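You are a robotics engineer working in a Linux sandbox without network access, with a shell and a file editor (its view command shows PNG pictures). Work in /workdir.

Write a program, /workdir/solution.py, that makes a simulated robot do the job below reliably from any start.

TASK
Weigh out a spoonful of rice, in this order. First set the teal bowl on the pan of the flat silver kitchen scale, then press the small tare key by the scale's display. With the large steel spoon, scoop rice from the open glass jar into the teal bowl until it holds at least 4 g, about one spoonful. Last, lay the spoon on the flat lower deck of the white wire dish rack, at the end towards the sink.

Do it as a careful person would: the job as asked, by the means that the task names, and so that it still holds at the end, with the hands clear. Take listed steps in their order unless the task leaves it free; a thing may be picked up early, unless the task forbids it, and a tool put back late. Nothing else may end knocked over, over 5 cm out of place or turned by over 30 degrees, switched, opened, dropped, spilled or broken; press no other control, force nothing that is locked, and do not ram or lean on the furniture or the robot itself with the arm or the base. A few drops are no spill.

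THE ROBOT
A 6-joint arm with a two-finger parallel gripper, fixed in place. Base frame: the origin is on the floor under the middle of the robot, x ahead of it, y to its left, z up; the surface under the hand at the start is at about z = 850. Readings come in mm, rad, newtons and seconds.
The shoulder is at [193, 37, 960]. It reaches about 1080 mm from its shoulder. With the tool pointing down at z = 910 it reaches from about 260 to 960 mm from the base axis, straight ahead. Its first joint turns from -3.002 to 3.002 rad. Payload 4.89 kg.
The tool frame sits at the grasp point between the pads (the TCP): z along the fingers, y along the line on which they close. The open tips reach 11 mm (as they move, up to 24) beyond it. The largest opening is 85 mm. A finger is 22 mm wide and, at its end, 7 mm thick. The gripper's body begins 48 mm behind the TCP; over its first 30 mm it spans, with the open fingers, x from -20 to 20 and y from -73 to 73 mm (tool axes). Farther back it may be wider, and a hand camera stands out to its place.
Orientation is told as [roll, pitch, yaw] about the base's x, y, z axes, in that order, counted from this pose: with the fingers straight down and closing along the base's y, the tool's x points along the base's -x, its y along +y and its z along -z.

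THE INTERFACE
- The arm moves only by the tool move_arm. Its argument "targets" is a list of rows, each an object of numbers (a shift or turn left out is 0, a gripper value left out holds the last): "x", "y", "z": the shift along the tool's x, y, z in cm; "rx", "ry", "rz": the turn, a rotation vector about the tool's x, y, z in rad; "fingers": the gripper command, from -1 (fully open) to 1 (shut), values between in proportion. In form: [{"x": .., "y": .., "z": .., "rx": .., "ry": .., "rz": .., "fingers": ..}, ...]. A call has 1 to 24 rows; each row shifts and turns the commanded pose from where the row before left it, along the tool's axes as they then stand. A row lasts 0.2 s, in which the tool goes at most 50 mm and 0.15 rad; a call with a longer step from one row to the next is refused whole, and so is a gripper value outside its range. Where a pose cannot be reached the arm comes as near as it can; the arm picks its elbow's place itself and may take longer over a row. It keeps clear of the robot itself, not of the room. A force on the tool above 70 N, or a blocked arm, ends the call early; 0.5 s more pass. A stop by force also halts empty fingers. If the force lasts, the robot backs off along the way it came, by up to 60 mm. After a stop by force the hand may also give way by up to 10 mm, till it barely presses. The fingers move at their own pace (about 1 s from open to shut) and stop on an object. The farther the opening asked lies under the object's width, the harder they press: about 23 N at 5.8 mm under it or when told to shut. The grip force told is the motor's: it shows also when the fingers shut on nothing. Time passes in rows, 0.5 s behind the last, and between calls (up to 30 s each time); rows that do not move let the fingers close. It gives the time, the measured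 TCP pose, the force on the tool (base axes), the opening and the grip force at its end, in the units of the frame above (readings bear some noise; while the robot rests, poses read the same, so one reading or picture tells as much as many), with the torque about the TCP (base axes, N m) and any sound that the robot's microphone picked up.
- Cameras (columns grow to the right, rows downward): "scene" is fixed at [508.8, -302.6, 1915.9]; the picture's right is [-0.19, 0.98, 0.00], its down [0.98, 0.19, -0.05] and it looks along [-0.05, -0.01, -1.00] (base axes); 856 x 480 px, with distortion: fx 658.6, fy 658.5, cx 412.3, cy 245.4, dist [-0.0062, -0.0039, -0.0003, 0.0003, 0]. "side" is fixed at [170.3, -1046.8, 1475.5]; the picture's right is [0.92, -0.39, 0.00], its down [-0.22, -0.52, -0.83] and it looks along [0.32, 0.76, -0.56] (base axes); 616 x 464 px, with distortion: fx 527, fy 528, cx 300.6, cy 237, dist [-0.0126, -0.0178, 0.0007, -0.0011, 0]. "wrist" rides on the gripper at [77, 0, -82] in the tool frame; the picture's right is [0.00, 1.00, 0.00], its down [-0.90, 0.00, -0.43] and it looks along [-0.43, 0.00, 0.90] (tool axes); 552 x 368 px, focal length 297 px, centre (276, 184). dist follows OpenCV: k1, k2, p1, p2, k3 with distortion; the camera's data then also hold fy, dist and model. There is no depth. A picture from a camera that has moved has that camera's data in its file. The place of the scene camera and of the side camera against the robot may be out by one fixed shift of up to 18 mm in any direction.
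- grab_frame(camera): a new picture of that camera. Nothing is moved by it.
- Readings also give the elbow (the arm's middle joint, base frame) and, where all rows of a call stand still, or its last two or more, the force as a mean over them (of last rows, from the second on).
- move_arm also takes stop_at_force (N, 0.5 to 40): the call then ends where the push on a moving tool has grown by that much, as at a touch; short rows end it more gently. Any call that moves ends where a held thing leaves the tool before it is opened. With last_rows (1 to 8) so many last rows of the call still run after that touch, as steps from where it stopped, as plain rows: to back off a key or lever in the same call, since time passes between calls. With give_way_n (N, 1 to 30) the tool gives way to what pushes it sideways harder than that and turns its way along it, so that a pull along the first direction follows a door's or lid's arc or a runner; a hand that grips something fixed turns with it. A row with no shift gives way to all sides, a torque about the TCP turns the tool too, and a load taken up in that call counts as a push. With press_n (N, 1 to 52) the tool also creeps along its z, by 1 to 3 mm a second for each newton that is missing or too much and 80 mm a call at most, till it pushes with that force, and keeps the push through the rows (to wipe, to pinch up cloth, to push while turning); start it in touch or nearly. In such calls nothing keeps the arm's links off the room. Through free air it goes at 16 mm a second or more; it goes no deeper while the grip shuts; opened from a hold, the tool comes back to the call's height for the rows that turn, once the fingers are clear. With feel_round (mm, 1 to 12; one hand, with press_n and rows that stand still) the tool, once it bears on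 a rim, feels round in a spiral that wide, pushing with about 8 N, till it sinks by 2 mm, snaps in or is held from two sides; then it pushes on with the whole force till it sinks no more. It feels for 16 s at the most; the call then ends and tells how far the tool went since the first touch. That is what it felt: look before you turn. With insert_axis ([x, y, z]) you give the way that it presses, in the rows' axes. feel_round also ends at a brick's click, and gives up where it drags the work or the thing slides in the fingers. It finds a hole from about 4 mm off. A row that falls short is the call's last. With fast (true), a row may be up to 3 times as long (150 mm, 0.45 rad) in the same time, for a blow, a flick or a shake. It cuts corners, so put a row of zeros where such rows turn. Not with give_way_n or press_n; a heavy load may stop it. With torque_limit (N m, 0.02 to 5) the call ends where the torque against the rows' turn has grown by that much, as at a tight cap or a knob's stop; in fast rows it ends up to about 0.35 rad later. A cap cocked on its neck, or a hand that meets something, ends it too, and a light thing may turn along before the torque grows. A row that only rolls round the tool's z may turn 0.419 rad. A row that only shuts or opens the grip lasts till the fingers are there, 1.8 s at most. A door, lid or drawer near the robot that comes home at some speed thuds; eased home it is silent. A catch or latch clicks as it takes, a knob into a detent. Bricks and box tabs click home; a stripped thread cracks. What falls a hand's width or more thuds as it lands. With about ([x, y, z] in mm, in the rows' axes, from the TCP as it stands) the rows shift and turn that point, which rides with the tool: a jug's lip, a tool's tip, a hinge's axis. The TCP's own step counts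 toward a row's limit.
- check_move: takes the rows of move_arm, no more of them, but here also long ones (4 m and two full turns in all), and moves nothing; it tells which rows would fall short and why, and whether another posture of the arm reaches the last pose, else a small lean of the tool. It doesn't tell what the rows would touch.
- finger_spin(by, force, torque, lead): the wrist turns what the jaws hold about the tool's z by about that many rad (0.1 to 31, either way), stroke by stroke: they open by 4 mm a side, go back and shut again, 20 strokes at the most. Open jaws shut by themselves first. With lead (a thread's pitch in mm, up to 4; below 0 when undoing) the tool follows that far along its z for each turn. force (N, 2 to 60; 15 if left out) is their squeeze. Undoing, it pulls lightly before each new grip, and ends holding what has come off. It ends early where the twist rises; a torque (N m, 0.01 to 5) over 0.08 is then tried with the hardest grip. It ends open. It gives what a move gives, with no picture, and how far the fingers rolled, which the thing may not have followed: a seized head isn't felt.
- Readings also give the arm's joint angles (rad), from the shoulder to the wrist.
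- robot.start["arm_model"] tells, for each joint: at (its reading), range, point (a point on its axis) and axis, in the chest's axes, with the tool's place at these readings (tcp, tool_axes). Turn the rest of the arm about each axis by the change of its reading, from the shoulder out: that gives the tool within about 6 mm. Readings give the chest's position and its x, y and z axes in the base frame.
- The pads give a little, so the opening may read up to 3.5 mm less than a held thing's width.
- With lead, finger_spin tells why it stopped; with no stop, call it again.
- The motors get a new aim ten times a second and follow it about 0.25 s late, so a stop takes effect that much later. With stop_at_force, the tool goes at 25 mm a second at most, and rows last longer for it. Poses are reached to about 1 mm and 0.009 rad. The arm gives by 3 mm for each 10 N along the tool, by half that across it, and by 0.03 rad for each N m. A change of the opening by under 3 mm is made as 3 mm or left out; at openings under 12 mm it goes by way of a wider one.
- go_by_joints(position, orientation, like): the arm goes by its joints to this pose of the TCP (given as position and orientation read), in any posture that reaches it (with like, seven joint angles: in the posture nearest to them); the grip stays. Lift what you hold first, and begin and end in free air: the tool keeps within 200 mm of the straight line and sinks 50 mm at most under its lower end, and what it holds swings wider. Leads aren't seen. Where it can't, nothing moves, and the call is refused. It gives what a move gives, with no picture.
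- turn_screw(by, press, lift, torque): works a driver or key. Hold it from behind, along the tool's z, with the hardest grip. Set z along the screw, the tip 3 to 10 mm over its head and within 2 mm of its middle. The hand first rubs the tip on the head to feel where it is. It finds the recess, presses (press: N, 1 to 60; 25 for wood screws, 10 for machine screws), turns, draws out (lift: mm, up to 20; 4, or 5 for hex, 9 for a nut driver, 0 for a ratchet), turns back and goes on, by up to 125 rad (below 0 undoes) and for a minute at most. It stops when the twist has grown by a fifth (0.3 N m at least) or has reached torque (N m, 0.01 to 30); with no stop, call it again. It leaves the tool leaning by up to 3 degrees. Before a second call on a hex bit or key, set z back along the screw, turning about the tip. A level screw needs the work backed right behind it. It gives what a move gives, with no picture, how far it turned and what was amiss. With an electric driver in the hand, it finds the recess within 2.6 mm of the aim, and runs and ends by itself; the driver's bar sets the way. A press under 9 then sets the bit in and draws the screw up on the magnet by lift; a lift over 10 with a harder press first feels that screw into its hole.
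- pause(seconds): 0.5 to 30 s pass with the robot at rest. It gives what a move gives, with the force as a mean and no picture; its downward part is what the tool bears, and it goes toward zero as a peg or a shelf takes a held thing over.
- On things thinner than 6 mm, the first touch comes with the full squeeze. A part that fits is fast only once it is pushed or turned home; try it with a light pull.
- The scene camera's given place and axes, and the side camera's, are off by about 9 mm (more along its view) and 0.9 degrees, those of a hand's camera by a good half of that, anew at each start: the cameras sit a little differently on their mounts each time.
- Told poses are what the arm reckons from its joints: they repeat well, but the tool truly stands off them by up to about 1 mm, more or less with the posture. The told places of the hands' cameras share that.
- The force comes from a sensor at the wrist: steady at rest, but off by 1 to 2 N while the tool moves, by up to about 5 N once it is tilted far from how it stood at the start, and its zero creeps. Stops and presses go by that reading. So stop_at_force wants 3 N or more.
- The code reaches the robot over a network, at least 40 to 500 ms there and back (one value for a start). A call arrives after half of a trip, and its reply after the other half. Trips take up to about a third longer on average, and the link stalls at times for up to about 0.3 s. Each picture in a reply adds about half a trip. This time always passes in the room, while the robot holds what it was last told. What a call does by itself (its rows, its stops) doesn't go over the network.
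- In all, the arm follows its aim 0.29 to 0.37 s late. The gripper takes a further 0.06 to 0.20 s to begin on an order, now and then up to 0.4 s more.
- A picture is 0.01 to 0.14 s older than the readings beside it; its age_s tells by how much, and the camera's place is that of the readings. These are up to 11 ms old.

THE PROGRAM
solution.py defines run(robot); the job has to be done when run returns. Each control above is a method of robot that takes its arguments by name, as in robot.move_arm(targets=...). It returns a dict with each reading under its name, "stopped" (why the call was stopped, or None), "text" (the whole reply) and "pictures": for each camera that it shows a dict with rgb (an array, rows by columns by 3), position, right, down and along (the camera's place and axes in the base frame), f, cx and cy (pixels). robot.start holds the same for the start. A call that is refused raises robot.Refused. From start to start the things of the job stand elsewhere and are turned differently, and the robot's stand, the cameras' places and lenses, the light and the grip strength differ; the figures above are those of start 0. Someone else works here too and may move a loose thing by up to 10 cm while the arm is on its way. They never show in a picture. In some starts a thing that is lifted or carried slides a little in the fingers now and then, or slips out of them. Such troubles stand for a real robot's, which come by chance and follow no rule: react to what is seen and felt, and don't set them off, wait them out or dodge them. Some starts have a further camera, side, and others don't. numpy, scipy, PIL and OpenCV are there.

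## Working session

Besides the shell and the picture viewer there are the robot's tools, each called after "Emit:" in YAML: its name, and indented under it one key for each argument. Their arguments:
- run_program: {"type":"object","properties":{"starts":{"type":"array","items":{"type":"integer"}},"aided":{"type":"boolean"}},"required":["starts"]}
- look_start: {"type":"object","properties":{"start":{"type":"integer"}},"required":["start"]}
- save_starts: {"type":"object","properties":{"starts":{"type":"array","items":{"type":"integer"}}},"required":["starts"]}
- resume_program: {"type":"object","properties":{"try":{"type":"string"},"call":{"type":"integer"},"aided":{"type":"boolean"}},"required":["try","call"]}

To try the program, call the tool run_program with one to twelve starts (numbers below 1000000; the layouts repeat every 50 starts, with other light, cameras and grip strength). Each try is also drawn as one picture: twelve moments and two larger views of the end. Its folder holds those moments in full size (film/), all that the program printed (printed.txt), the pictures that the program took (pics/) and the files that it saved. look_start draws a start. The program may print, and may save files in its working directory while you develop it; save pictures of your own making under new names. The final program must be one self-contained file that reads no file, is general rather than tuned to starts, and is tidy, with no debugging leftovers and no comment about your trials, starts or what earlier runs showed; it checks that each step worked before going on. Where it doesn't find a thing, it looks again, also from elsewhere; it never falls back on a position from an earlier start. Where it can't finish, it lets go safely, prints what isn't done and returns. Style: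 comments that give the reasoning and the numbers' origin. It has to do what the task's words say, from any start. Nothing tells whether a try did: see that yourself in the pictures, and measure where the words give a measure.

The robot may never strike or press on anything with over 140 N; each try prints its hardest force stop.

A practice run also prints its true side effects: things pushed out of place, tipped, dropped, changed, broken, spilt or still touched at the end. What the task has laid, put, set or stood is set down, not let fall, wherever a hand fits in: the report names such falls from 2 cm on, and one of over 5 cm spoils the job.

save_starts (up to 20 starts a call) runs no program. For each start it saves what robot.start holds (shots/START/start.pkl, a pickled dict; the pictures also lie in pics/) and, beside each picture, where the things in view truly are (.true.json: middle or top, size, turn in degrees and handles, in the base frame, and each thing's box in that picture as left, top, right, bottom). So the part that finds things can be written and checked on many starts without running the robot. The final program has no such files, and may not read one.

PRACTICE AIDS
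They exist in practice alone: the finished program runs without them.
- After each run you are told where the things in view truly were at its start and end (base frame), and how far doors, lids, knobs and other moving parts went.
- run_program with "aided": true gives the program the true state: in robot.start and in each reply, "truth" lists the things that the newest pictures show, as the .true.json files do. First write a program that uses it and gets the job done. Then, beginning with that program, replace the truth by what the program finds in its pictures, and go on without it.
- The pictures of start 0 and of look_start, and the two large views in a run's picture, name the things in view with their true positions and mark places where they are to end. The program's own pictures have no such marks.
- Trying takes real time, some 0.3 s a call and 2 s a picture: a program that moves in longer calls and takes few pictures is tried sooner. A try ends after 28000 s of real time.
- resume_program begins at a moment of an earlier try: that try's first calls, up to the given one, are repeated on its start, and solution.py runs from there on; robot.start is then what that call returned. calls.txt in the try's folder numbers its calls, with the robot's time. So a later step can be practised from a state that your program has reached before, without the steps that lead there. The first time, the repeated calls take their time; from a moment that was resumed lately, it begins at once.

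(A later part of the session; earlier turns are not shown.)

View /workdir/runs/021_start4/film.png

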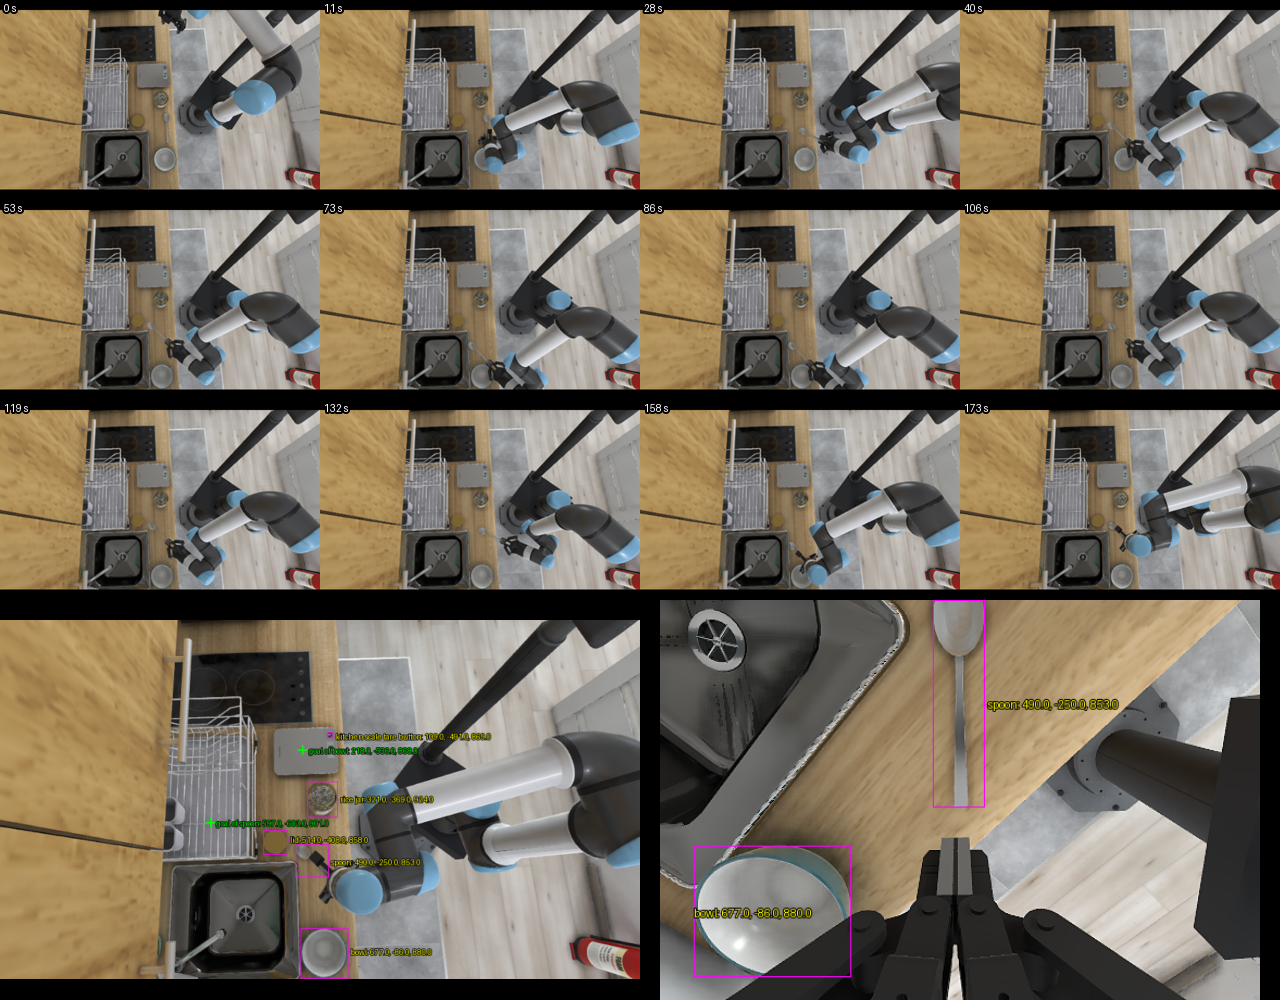

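```bash
cd /workdir/dev && ls && wc -l src/*.py && cat src/a_head.py src/b_arm.py
```

```text
X.pkl
__pycache__
calib.py
cam.py
dims.py
dims2.py
ds.py
edge.py
ev.py
ev1.pkl
ev2.pkl
evh.py
evs.py
exp_deep.py
exp_scoop.py
fake.py
geo.py
harness.py
inh.py
inh2.py
kf.py
layouts.py
lib0.py
lip.py
ll.py
m1.png
m2.png
m3.png
main.py
main_019.py
mk.sh
mkdig.py
mkinh.py
mont.py
o1.txt
o2.txt
orth.py
ovl.py
pm.py
rackopt.py
rackopt2.py
rackopt3.py
rackopt4.py
rel.py
replay.py
rk.py
sc.py
show.py
sol_aided.py
sol_rehearse.py
src
strips.py
wrap.py
  155 src/a_head.py
   89 src/b_arm.py
  313 src/c_eye.py
   22 src/c_stub.py
  537 src/d_job.py
 1116 total
"""Weigh out a spoonful of rice: bowl on the scale, tare, scoop, spoon into the dish rack.

Everything is found with the wrist camera, whose true seat is worked out first from a few
overlapping pictures. Lengths are in mm and angles in rad. A pose is the six numbers of the
robot's readings: x, y, z, roll, pitch, yaw.
"""
import itertools
from collections import namedtuple

import cv2
import numpy as np
from scipy.optimize import least_squares, minimize
from scipy.spatial.transform import Rotation

UP = np.array([0.0, 0.0, 1.0])
COUNTER = 850.0                         # height of the worktop, from the robot's description

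# The hand. The camera's seat is from the description; the rest was felt or taken from pictures.
FINGERS_DOWN = np.diag([-1.0, 1.0, -1.0])           # the tool's axes at roll = pitch = yaw = 0
CAMERA_AT = np.array([76.9, 0.0, -81.6])
CAMERA_AXES = np.array([(0, 1, 0), (-0.9026, 0, -0.4305), (-0.4305, 0, 0.9026)]).T    # right, down, along
TIP = 24.2                              # reach of the nearly shut finger tips beyond the TCP
HEEL = np.array([-11.0, 0.0, TIP])      # the tips' corner that is lowest when the hand leans back
PAD = np.array([0.0, 0.0, 16.0])        # where a firm grip holds the handle, well up the pads

# Sizes of the things, measured in pictures. Places on the scale count from the middle of its
# pan and places on the rack from the middle of the lower deck's end by the sink; in both, x runs
# towards the wall and y along the worktop towards the sink.
PAN_HEIGHT = 18.0
SCALE_BOX = np.array([[(-128, 93), (-86, 86), (0, PAN_HEIGHT)]])
KEY_AT, KEY_HEIGHT = (-104.0, -55.0), 21.0
DISPLAY_AT = (-104.0, 0.0)
BOWL_RADIUS, BOWL_HEIGHT = 67.5, 59.0
JAR_RADIUS, JAR_HEIGHT = 45.0, 148.0
SPOON_HALF = 94.5                       # the spoon's own frame: x from its middle to its lip, z up
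LIP = np.array([SPOON_HALF, 0.0, 6.0])
DECK_HEIGHT = 51.0
RACK_FROM_SCALE = (295.0, 248.0)        # only where to look for the rack first
COUNTER_EDGE = -450.0                   # the worktop's front edge, in the rack's frame

# What the arm has to keep clear of, in the rack's frame: x, y and z ranges (z over the worktop).
FURNITURE = np.array([
    [(-152, -135), (-322, 118), (0, 154)],          # the rack's front side
    [(-152, 205), (106, 118), (0, 154)],            # its side towards the sink
    [(-144, 205), (-322, -99), (0, 277)],           # its upper tier
    [(66, 205), (-70, 92), (0, 147)],               # its cutlery cups
    [(-110, 260), (230, 502), (0, 260)],            # tap and bottle
    [(-145, 300), (-1500, 502), (620, 1500)],       # wall cupboards with their handles
    [(-700, 300), (500, 600), (-850, 1500)],        # the wall at the worktop's end
], float)

# A grip on the spoon: how far the hand leans back from the lip, and where along the spoon it holds.
# On the bare worktop only the tips' last 2 mm meet the thin handle, which is too little to carry it
# by. So it is slid till the handle juts over the worktop's edge, and gripped firmly there.
Grip = namedtuple('Grip', 'lean along firm')
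SCOOPING_GRIP = Grip(1.0, -64.0, True)  # keeps the hand out of the jar's way
RACK_GRIP = Grip(0.1, -64.0, True)      # the narrow rack wants the hand upright
SLIDING_GRIPS = [Grip(lean, along, False) for lean in (0.3, 0.55, 0, 0.9, -0.3) for along in (-40, -15, -64, 15)]

# The way of the spoon's lip as (ahead of the vessel's axis, over the worktop, dip in degrees).
# The jar is 84 mm wide inside and filled to 80; from 100 to 118 it narrows to a neck of 64. The
# spoon goes in steeply, crosses to the far wall, and rises as flat as the near rim lets it.
OVER_JAR = (45, 195, 60)                # here the camera sees all of the jar's ring
INTO_JAR = [(5, 170, 70), (5, 85, 70)]
THROUGH_RICE = [(14, 70, 62), (30, 62, 59), (37, 68, 54), (37, 82, 49)]
OUT_OF_JAR = [(35, 96, 44), (27, 108, 42), (24, 120, 36), (23, 132, 27), (23, 146, 14), (23, 160, 3), (23, 195, 3)]
# Pouring keeps the fingers 165 high, over the jar beside the scale, and the lip well inside the bowl.
POURING = [(12, 195, 3), (12, 152, 12), (12, 117, 25), (8, 83, 40), (0, 55, 58), (-5, 50, 80), (-5, 50, 95)]

GRAMS_WANTED = 5                        # the display rounds, so 4 might be only 3.5 g


class Stuck(Exception):
    """A step can't be done."""


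# ---------------------------------------------------------------- geometry

def turned(roll=0.0, pitch=0.0, yaw=0.0):
    return Rotation.from_euler('xyz', [roll, pitch, yaw]).as_matrix()


def towards(heading):
    return np.array([np.cos(heading), np.sin(heading), 0.0])


def wrapped(angle):
    return (angle + np.pi) % (2 * np.pi) - np.pi


def flat_distance(a, b):
    return float(np.hypot(a[0] - b[0], a[1] - b[1]))


def apart(a, b):
    """How far two places are apart; a turn counts by what it does 80 mm from the middle."""
    return flat_distance(a, b) + 80 * abs(wrapped(a[2] - b[2]))


def at(place, x=0.0, y=0.0, height=0.0):
    """The point that lies at x, y in the frame of a place (x, y, heading), over the worktop."""
    return np.array([place[0], place[1], COUNTER + height]) + turned(yaw=place[2]) @ [x, y, 0.0]


def within(place, points):
    """The reverse of at()."""
    return (np.asarray(points) - at(place)) @ turned(yaw=place[2])


def axes_of(pose):
    return turned(*pose[3:]) @ FINGERS_DOWN


def pose_with(axes, tool_point, world_point):
    """The pose with these tool axes that brings a point riding with the tool to a given place."""
    angles = Rotation.from_matrix(axes @ FINGERS_DOWN).as_euler('xyz')
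    return np.r_[world_point - axes @ tool_point, angles]


def raised(pose, by):
    return np.r_[pose[:3] + by * UP, pose[3:]]


def backed(pose, by):
    return np.r_[pose[:3] - by * axes_of(pose)[:, 2], pose[3:]]


def viewing(target, distance, yaw, pitch=0.35):
    """The pose that puts the target in the middle of the picture; pitch 0.44 looks straight down."""
    return pose_with(turned(0, pitch, yaw) @ FINGERS_DOWN, CAMERA_AT + distance * CAMERA_AXES[:, 2], target)


def seat_of(grip):
    """The held spoon's origin and axes in the tool's frame."""
    axes = turned(pitch=-grip.lean) @ np.diag([1.0, -1.0, -1.0])
    return (PAD if grip.firm else HEEL) - grip.along * axes[:, 0], axes


def spoon_pose(grip, point, goal, heading, dip=0.0, roll=0.0):
    """The pose that brings a point of the held spoon to the goal, at this heading and dip."""
    origin, axes = seat_of(grip)
    return pose_with(turned(roll, dip, heading) @ axes.T, origin + axes @ point, goal)


def lying_pose(grip, place, height=0.0, dip=0.0, roll=0.0, swing=0.0):
    """The pose for this grip on a spoon that lies at a place, or is raised and turned at the fingers."""
    return spoon_pose(grip, (grip.along, 0, 0), at(place, grip.along, 0, height), place[2] + swing, dip, roll)


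def between(a, b, step, turn):
    """Evenly spaced poses after a, up to b."""
    angle = np.linalg.norm(b[3:] - a[3:])
    count = max(1, int(np.ceil(max(np.linalg.norm(b[:3] - a[:3]) / step, angle / turn))))
    return [a + (b - a) * (i + 1) / count for i in range(count)]


# ---------------------------------------------------------------- the arm

class Arm:
    """Moves the hand through poses, and knows where its links stand for a pose."""

    def __init__(self, robot):
        self.robot = robot
        self.shoulder = np.add(robot.start['chest position'], robot.start['arm_model']['point'][0])
        self.note(robot.start)

    def note(self, reply):
        self.reply = reply
        self.opening = reply['opening']
        self.pose = self.unwound(np.r_[reply['position'], reply['orientation']])
        return reply

    def posture(self, pose):
        """The links' places and the angles that have limits. Lengths are those of arm_model."""
        axes = axes_of(pose)
        wrist = pose[:3] - 242 * axes[:, 2]
        span = wrist - self.shoulder
        bearing = np.arctan2(span[1], span[0]) - np.arcsin(min(1, 134 / np.hypot(*span[:2])))
        ahead, left = towards(bearing), towards(bearing + np.pi / 2)
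        link = np.cross(axes[:, 2], left)
        link /= max(np.linalg.norm(link), 1e-6)
        knuckle = wrist - 100 * link
        forearm_end = knuckle - 127 * left
        out, high = (forearm_end - self.shoulder) @ ahead, forearm_end[2] - self.shoulder[2]
        reach = np.hypot(out, high)
        rise = np.arctan2(high, out) + np.arccos(
            np.clip((425 ** 2 + reach ** 2 - 392 ** 2) / (2 * 425 * reach), -1, 1))
        elbow = self.shoulder + 425 * (np.cos(rise) * ahead + np.sin(rise) * UP) + 7 * left
        twist = np.arctan2(axes[:, 0] @ np.cross(link, axes[:, 2]), -axes[:, 0] @ link)
        # Neither stretched nor folded, the last joint off its stop (3.05) and the wrist not in line.
        easy = 260 < reach < 790 and out > 60 and abs(twist) < 3.0 and abs(axes[:, 2] @ left) < 0.985
        links = [(wrist, knuckle, 42), (knuckle + 20 * left, forearm_end - 22 * left, 43),
                 (forearm_end, elbow, 42)]
        return bearing - twist, easy, links

    def unwound(self, pose):
        """The same pose with the yaw that the last joint reaches without passing its stop."""
        yaw = self.posture(pose)[0]
        return np.r_[pose[:5], yaw + wrapped(pose[5] - yaw)]

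    def balls(self, pose, opening):
        """Balls (x, y, z, radius) that cover the hand and arm, the 8 of the fingers first."""
        axes = axes_of(pose)
        half = opening / 2
        rods = [((0, s * (half + 3), 13), (0, s * (half + 8), -20), 11) for s in (-1, 1)]
        rods += [((0, s * (half + 14), -28), (0, s * (46 + half / 3), -68), 19) for s in (-1, 1)]
        rods += [((0, -22, -85), (0, 22, -85), 24), ((0, 0, -125), (0, 0, -175), 41),       # body
                 ((0, 0, -200), (0, 0, -265), 41), ((81, 0, -100), (81, 0, -100), 22),      # camera
                 ((70, 0, -108), (40, 0, -125), 8)]
        rods += [((-47, -14, z), (-47, 14, z), 12) for z in (-96, -116)]                    # box
        rods = [(pose[:3] + axes @ a, pose[:3] + axes @ b, r) for a, b, r in rods]
        rods += self.posture(pose)[2]
        counts = [4] * (len(rods) - 2) + [7, 14]
        return np.vstack([np.linspace(np.r_[a, r], np.r_[b, r], n) for (a, b, r), n in zip(rods, counts)])

    def move(self, *poses, step=45.0, turn=0.13, **options):
        """Go through the poses, by at most step and turn a row. False if the move was stopped."""
        way = [self.pose]
        for pose in poses:
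            way += between(way[-1], self.unwound(pose), step, turn)
        rows = []
        for a, b in zip(way, way[1:]):
            axes = axes_of(a)
            shift = axes.T @ (b[:3] - a[:3]) / 10
            spin = Rotation.from_matrix(axes.T @ axes_of(b)).as_rotvec()
            rows.append(dict(zip(('x', 'y', 'z', 'rx', 'ry', 'rz'), map(float, np.r_[shift, spin]))))
        for first in range(0, len(rows), 24):
            if self.note(self.robot.move_arm(targets=rows[first:first + 24], **options))['stopped']:
                return False
        return True

    def touch(self, pose, force=4.0, step=2.0):
        """Creep towards the pose. True if something was touched on the way."""
        return not self.move(pose, step=step, stop_at_force=force)

    def open_to(self, width):
        self.note(self.robot.move_arm(targets=[{'fingers': 1 - 2 * width / 85}]))

    def shut(self):
        self.open_to(0)

    def wait(self, seconds):
        self.note(self.robot.pause(seconds=seconds))
```

```bash
cd /workdir/dev && cat src/d_job.py | head -420
```

```text
# ---------------------------------------------------------------- the job

class Job:
    def __init__(self, robot):
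        self.robot, self.arm = robot, Arm(robot)
        self.mount, self.view = np.zeros(6), None
        self.scale = Thing('scale', SCALE, 0.3, turns=True)
        self.bowl = Thing('teal bowl', BOWL, 0.25, heights=(0.0, PAN_HEIGHT))
        self.jar = Thing('jar', JAR, 0.25)
        self.lid = Thing('lid', LID, 0.5)
        self.spoon = Thing('spoon', SPOON, 0.3, turns=True)
        self.rack = None
        self.held = None                # the bowl or the spoon
        self.bowl_seat = None           # the held bowl's foot and axes, in the tool's frame
        self.taken = self.grip = None   # the grip on the spoon: as it was taken, and as last seen

    # ---- keeping clear

    def load_balls(self, pose, droop):
        """Balls that cover what the hand holds; the spoon also as it would hang if it drooped."""
        if self.held is self.spoon:
            balls = np.array([(x, 0, 3, 7) for x in range(-88, 40, 21)] + [(58, 0, 4, 18), (77, 0, 4, 18)])
            seats = [seat_of(self.grip._replace(lean=self.grip.lean + more)) for more in (0, droop)]
        else:
            balls = np.array([(*(r * towards(a))[:2], z, 12) for a in np.arange(12) * np.pi / 6
                              for r, z in ((57, 49), (48, 28), (28, 11))])
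            seats = [self.bowl_seat]
        return np.vstack([np.c_[pose[:3] + (origin + balls[:, :3] @ axes.T) @ axes_of(pose).T, balls[:, 3]]
                          for origin, axes in seats])

    def gaps(self, balls, ignore=None):
        """Each ball's distance from the furniture and from the things that stand about."""
        gap = np.inf
        for place, boxes in ((self.rack, FURNITURE), (self.scale.place, SCALE_BOX)):
            points = within(place, balls[:, :3])[:, None]
            outside = np.maximum(0, np.maximum(boxes[..., 0] - points, points - boxes[..., 1]))
            gap = np.minimum(gap, np.linalg.norm(outside, axis=2).min(axis=1))
        for thing, radius, height in ((self.jar, JAR_RADIUS, JAR_HEIGHT), (self.lid, 39, 15),
                                      (self.bowl, BOWL_RADIUS, BOWL_HEIGHT + PAN_HEIGHT)):
            if thing.place is not None and thing not in (ignore, self.held):
                beside = np.hypot(*(balls[:, :2] - thing.place[:2]).T) - radius
                over = balls[:, 2] - COUNTER - height
                gap = np.minimum(gap, np.hypot(np.maximum(beside, 0), np.maximum(over, 0)))
        return gap - balls[:, 3]

    def room(self, poses, opening=None, ignore=None, load=False, droop=0.0):
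        """The least room that the arm has at these poses; below 0 also where it can't stand so."""
        least = np.inf
        for pose in poses:
            if not self.arm.posture(pose)[1]:
                return -100.0
            balls = self.arm.balls(pose, self.arm.opening if opening is None else opening)
            x, _, z = within(self.rack, balls[8:, :3]).T                        # fingers may touch the worktop
            over_counter = (np.hypot(np.maximum(COUNTER_EDGE - x, 0), np.maximum(z, 0)) - balls[8:, 3]).min()
            if load and self.held:
                balls = np.vstack([balls, self.load_balls(pose, droop)])
            least = min(least, over_counter + 10, self.gaps(balls, ignore).min())
        return least

    def best_way(self, ways, wanted, droop=0.0):
        """The first of these ways that leaves the room wanted, or as much as its ends allow; else
        the roomiest. None if all are blocked."""
        start, options = self.arm.pose, []
        for way in ways:
            way = [self.arm.unwound(pose) for pose in way]
            enough = min(wanted, self.room([start, way[-1]], load=True, droop=droop) - 1)
            poses = [p for a, b in zip([start] + way, way) for p in between(a, b, 25, 0.15)]
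            room = self.room(poses, load=True, droop=droop)
            if room >= max(enough, -99):
                return way
            options.append((room, way))
        room, way = max(options, key=lambda option: option[0])
        return way if room > 0 else None

    def travel(self, goal, **pace):
        """Go to a pose in free air, by the lowest way that leaves room. False if a load was lost."""
        way = self.best_way(([raised(p, max(0.0, COUNTER + height - p[2])) for p in (self.arm.pose, goal)] + [goal]
                             for height in (0, 150, 200, 240, 280, 330)), 30, droop=0.15)
        if way is None:
            raise Stuck('there is no free way for the arm')
        if self.arm.move(*way, **pace) and np.linalg.norm(self.arm.pose[:3] - goal[:3]) < 10:
            return True
        if self.held and not self.holding():
            return False
        raise Stuck('the arm was stopped on its way')

    def holding(self):
        """Whether something is still between the shut fingers: rim and handle keep them 4 mm apart."""
        if self.held and self.arm.opening < 1.5:
            self.held = None
        return self.held is not None

    # ---- finding things

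    def look(self):
        self.view = View(self.robot.grab_frame(camera='wrist')['pictures']['wrist'], self.arm.opening, self.mount)
        return self.view

    def look_at(self, target, distance=380.0, yaw=0.0, pitch=0.35):
        self.travel(viewing(target, distance, self.rack[2] + yaw, pitch))
        return self.look()

    def sees(self, thing):
        """Whether the last picture shows the thing near its last place, which is then corrected."""
        return thing.spot(self.view, self.rack, reach=120)

    def search(self, thing):
        """Look for a thing over its last place, then all along the worktop."""
        targets = [(at(self.rack, -330, y), yaw) for y, yaw in (
            (200, 0.0), (-20, 0.0), (-220, 0.0), (360, 0.0), (-80, 1.2), (200, 1.2), (60, -1.2))]
        if thing.place is not None:     # aiming past it keeps the fingers out of the line of sight
            targets.insert(0, (at(thing.place) + 40 * towards(self.rack[2]), 0.0))
        for target, yaw in targets:
            pose = viewing(target, 420 if self.held else 380, self.rack[2] + yaw)
            if self.room([pose], load=True) > 10:
                self.travel(pose)
                if thing.spot(self.look(), self.rack):
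                    return
        raise Stuck('the %s is nowhere in sight' % thing.name)

    def survey(self):
        """Find the scale, calibrate the camera from views around it, then find the rest."""
        arm = self.arm
        arm.open_to(85)
        # So close to its base and so high, the hand is clear of the room whichever way it faces.
        first = np.arctan2(arm.pose[1], arm.pose[0])
        for bearing in first + np.array([0, -0.5, -1.0, 0.5, 1.0]):
            arm.move(np.r_[420 * towards(bearing) + (COUNTER + 340) * UP, 0, -0.05, bearing])
            if self.scale.spot(self.look(), slack=3):
                break
        else:
            raise Stuck('the scale is nowhere in sight')
        scale = self.scale.place
        self.rack = np.r_[at(scale, *RACK_FROM_SCALE)[:2], scale[2]]
        # Quarter turns of the hand either way tell a shift of the camera from a tilt.
        views = [self.look_at(at(scale, x, y), 380, yaw, pitch) for x, y, yaw, pitch in (
            (-40, 100, -1.4, 0.0), (-30, 30, 0, 0.35), (-40, 200, 1.4, 0.1), (-30, 290, 0, 0.35))]
        rack_views = [self.look_at(at(self.rack, -50, y, 70), 430, 0, -0.3) for y in (-60, 60)]
        self.mount = calibrated(views + rack_views)
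        for view in views + rack_views:
            view.remount(self.mount)
        for y in (-160, 160, None):
            trials = grid(*(around(*axis) for axis in zip(self.rack, (140, 140, 0.12), (3, 3, 0.02))))
            rack, _, score = fit(rack_views[-2:], RACK, trials, (3, 3, 0.02, 0, 0), 1.5)
            if score > 0.2:
                break
            if y is None:
                raise Stuck('the dish rack is nowhere in sight')
            rack_views.append(self.look_at(at(self.rack, -50, y, 70), 430, 0, -0.3))
        self.rack = np.array(rack[:3], float)
        for thing, order in ((self.scale, (1, 0)), (self.jar, (2, 0, 3, 1)), (self.spoon, (3, 2))):
            if not any(thing.spot(views[k], self.rack) for k in order):
                self.search(thing)
        self.lid.spot(rack_views[1], self.rack)

    def close_in(self, thing, pose_for, hover):
        """Hover by a thing till a fresh picture shows it where it was thought to be, then give the
        pose for it. None if it has gone or can't be reached."""
        for _ in range(4):
            before, pose = thing.place, pose_for(thing.place)
            if pose is None or not self.travel(hover(pose), step=30 if self.held else 45):
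                return None
            self.look()
            if not self.sees(thing):
                return None
            if apart(thing.place, before) < 6:
                return pose_for(thing.place)
        return None

    def unmoved(self, thing):
        """A last look before the fingers shut."""
        before = thing.place
        self.look()
        return self.sees(thing) and apart(thing.place, before) < 7

    # ---- the bowl

    def pinch_pose(self, foot):
        """Pinching the bowl's wall, from the side away from the sink or the nearest that has room.
        The wall flares by 0.3 rad and is 63 mm from the bowl's axis at 53 mm height; the pads lie
        flat on it, so the bowl hangs level."""
        options = []
        for swing in (0, 0.5, -0.5, 1.0, -1.0, 1.5, -1.5, 2.0, -2.0):
            yaw = self.rack[2] + swing
            pose = pose_with(turned(0.3, 0, yaw) @ FINGERS_DOWN, np.zeros(3),
                             foot + 63 * towards(yaw - np.pi / 2) + 53 * UP)
            options.append((min(25, self.room([pose, backed(pose, 70)], 42, self.bowl)), pose))
        room, pose = max(options, key=lambda option: option[0])
        return pose if room > 3 else None

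    def bowl_foot(self, place):
        low, high = SCALE_BOX[0].T
        middle = within(self.scale.place, at(place, height=1))
        return at(place, height=PAN_HEIGHT * np.all((low < middle) & (middle < high)))

    def take_bowl(self):
        arm = self.arm
        arm.open_to(42)
        pose = self.close_in(self.bowl, lambda place: self.pinch_pose(self.bowl_foot(place)),
                             lambda pose: backed(pose, 70))
        if pose is None:
            return False
        arm.move(backed(pose, 45))
        if not arm.touch(pose, 5, 5) and self.unmoved(self.bowl):
            arm.shut()
            self.held = self.bowl
            axes = axes_of(arm.pose)
            self.bowl_seat = axes.T @ (self.bowl_foot(self.bowl.place) - arm.pose[:3]), axes.T
            if self.holding() and arm.move(raised(arm.pose, 30), step=15) and self.holding():
                return True
            self.held = None
            arm.open_to(42)
        arm.move(backed(arm.pose, 80), step=20)
        return False

    def put_bowl(self, foot):
        """Lower the bowl till it stands, and let go. It may have sunk a few mm in the fingers."""
        arm = self.arm
        origin, axes = self.bowl_seat
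        tool = axes_of(arm.pose)
        down = pose_with(Rotation.align_vectors([UP], [tool @ axes[:, 2]])[0].as_matrix() @ tool, origin, foot)
        if self.travel(raised(down, 40), step=30) and arm.move(raised(down, 18), step=12):
            arm.touch(raised(down, -10))
            self.bowl.place = np.r_[foot[:2], 0]
        self.held = None
        arm.open_to(36)
        arm.move(backed(arm.pose, 70), step=20)

    def set_bowl(self):
        for _ in range(7):
            if self.holding():          # from a little short of the pan, the display is in view too
                if self.close_in(self.scale, lambda place: self.pinch_pose(at(place, height=PAN_HEIGHT)),
                                 lambda pose: raised(pose, 50) - np.r_[55 * towards(self.rack[2]), 0, 0, 0]) is not None:
                    self.put_bowl(at(self.scale.place, height=PAN_HEIGHT))
                elif self.holding():
                    self.search(self.scale)
                continue
            self.search(self.bowl)
            self.sees(self.scale)
            if flat_distance(self.bowl.place, self.scale.place) < 20:
                return
            self.take_bowl()
        raise Stuck('the bowl would not get onto the pan')

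    # ---- the scale

    def read_scale(self):
        """Read the display; a held spoon is kept pointing along the worktop, beside the display."""
        for swing in (0, 0.3, -0.3, None, 0, 0.3):
            if swing is None:
                self.search(self.scale)
                continue
            if self.held:
                self.look_at(at(self.scale.place, -45, -15, PAN_HEIGHT), 340, np.pi / 2 + swing, 0.45)
            else:
                self.look_at(at(self.scale.place, -90, 0, PAN_HEIGHT), 230, swing, 0.2)
            grams = read_display(self.view, self.scale.place) if self.sees(self.scale) else None
            if grams is not None:
                return grams
        raise Stuck("the scale's display can't be read")

    def tare(self):
        arm = self.arm
        arm.shut()

        def on_key(place):
            return pose_with(turned(yaw=place[2]) @ FINGERS_DOWN, TIP * UP, at(place, *KEY_AT, KEY_HEIGHT))

        self.read_scale()
        for force in (8, 12, 20, 30, 40):
            pose = self.close_in(self.scale, on_key, lambda pose: raised(pose, 70))
            if pose is not None:
                arm.move(raised(pose, 8), step=20)
                arm.touch(raised(pose, -4 - 0.3 * force), force, 1)     # the arm gives 0.3 mm a newton
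                arm.move(raised(pose, 70), step=20)
            if self.read_scale() == 0:
                return
        raise Stuck("the scale won't go to zero")

    # ---- the spoon

    def handle_pose(self, place, grip):
        """The pose that takes the lying spoon with this grip, and the room that it leaves."""
        for swing in (0, 0.15, -0.15):      # past the last joint's stop; the fingers will square it
            pose = lying_pose(grip, place, swing=swing)
            if self.arm.posture(pose)[1]:
                break
        # The open fingers, 22 by 44 mm, have to pass the worktop's edge or else stand on the worktop.
        corners = [at(place, grip.along + x, y) for x in (-11, 11) for y in (-22, 22)]
        inside = within(self.rack, corners)[:, 0] - COUNTER_EDGE
        if inside.max() > -3 if grip.firm else inside.mean() < 15:
            return pose, -100.0
        return pose, self.room([pose, raised(pose, 40), raised(pose, 80)], 26)

    def take_spoon(self, grip):
        arm = self.arm

        def on_handle(place):
            pose, room = self.handle_pose(place, grip)
            return pose if room > 5 else None

        arm.open_to(26)
        pose = self.close_in(self.spoon, on_handle, lambda pose: raised(pose, 50))
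        if pose is None:
            return False
        arm.move(raised(pose, 22 if grip.firm else 10), step=15)
        if grip.firm:
            there = not arm.touch(pose, 4, 4)
        else:                           # the tips feel for the worktop and shut just over it
            there = (arm.touch(raised(pose, -6), 4, 1.5) and abs(arm.pose[2] - pose[2]) < 3
                     and arm.move(raised(arm.pose, 0.3)))
        if there and self.unmoved(self.spoon):
            arm.shut()
            self.held, self.taken, self.grip = self.spoon, grip, grip
            if self.holding() and arm.move(raised(arm.pose, 40 if grip.firm else 3), step=10) and self.holding():
                return True
            self.held = None
            arm.open_to(26)
        arm.move(raised(arm.pose, 50), step=15)
        return False

    def grip_seen(self):
        """Whether the last picture shows how the spoon sits in the fingers; the grip is corrected."""
        if not self.holding():
            return False
        grip, score = find_in_hand(self.view, self.grip)
        if score > 0.12:                # half of the least that a spoon in plain view gets
            self.grip = grip
        return score > 0.12

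    def release_spoon(self, place):
        """Let go, or leave a spoon that has already left the fingers. True if it was still held."""
        held = self.holding()
        if held:
            self.held, self.spoon.place = None, place
            self.arm.open_to(24)
        self.arm.move(raised(self.arm.pose, 60), step=15)
        return held

    def edge_place(self):
        """Where the spoon can lie with 8 mm between the open fingers and the worktop's edge. It
        points askew, so that the leaning hand passes the robot's own shoulder."""
        options = []
        for y, askew in itertools.product((200, 230, 170, 260, 290), (-0.5, -0.35, -0.65)):
            heading = self.rack[2] + askew
            corner = np.r_[at(self.rack, COUNTER_EDGE - 8, y)[:2], heading]
            place = np.r_[at(corner, -SCOOPING_GRIP.along - 11, -22)[:2], heading]
            rooms = [self.handle_pose(place, grip)[1] for grip in (SCOOPING_GRIP, RACK_GRIP)]
            beside = self.gaps(np.array([(*at(place, x), 25) for x in (0, 70)])).min()
            options.append((min(*rooms, beside, 12), place))
        room, place = max(options, key=lambda option: option[0])
        if room < 8:
            raise Stuck("there is no room for the spoon at the worktop's edge")
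        return place

    def slide_spoon(self, place):
        """Skim the spoon to a place, turning it where its middle is well inside the worktop."""
        here, ways = self.spoon.place, []
        y = within(self.rack, at(place))[1]
        for x, along in itertools.product((-390, -415, -360), (0, 60, -60)):
            middle = at(self.rack, x, y + along)[:2]
            turn = (self.arm.unwound(lying_pose(self.grip, np.r_[middle, place[2]])) - self.arm.pose)[5]
            stops = [np.r_[middle, place[2] - share * turn] for share in np.linspace(0.9, 0, 10)]
            ways += [[lying_pose(self.grip, stop, 3) for stop in first + stops + [place]]
                     for first in ([], [np.r_[here[:2], stops[0][2]]])]
        way = self.best_way(ways, 8)
        if self.arm.move(*way, step=20) if way else self.travel(lying_pose(self.grip, place, 20), step=30):
            self.arm.move(lying_pose(self.grip, place, 0.7), step=10)
        self.release_spoon(place)

    def lay_spoon(self, place, down, hover):
        """Set the held spoon down and let go. False if it was lost before. The hand leans as when
        it took the spoon, so whatever is under a drooping spoon pushes it back up, with about 4 N."""
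        arm = self.arm
        if self.travel(raised(down, hover), step=30) and arm.touch(down, 15, 5) and self.holding():
            raise Stuck('something is in the way under the spoon')
        return self.release_spoon(place)

    def lay_on_edge(self):
        place = self.edge_place()
        if self.grip.firm:
            droop = max(0.0, self.grip.lean - self.taken.lean)
            self.lay_spoon(place, lying_pose(self.taken, place, 1), 45 + 160 * droop)
        else:
            self.slide_spoon(place)

    def hold_spoon(self, grip):
        """Get the spoon into the fingers with this firm grip, from wherever it is."""
        for _ in range(8):
            if self.holding():
                self.lay_on_edge()
            self.look()
            if not self.sees(self.spoon):
                self.search(self.spoon)
                self.sees(self.jar)
            if self.handle_pose(self.spoon.place, grip)[1] <= 5:
                self.take_spoon(max(SLIDING_GRIPS, key=lambda g: min(18, self.handle_pose(self.spoon.place, g)[1])))
            elif self.take_spoon(grip):
                return
        raise Stuck('the spoon would not stay in the fingers')

    # ---- the rice

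    def lip_poses(self, vessel, heading, way):
        frame = np.r_[vessel.place[:2], heading]
        return [spoon_pose(self.grip, LIP, at(frame, ahead, 0, height), heading, np.radians(dip))
                for ahead, height, dip in way]

    def come_over(self, vessel, first, way, **pace):
        """Bring the spoon over a vessel and look at both till they are where they were thought to
        be. Gives the heading for the way on: away from the sink, or the nearest that has room."""
        for _ in range(3):
            room, heading = max(((min(12, self.room(self.lip_poses(vessel, h, [first] + way), ignore=vessel)), h)
                                 for h in self.rack[2] - np.pi / 2 + np.array([0, 0.3, -0.3, 0.6, -0.6, 0.9, 1.2])),
                                key=lambda option: option[0])
            if room < 3:
                raise Stuck('there is no room for the hand by the %s' % vessel.name)
            before = vessel.place
```

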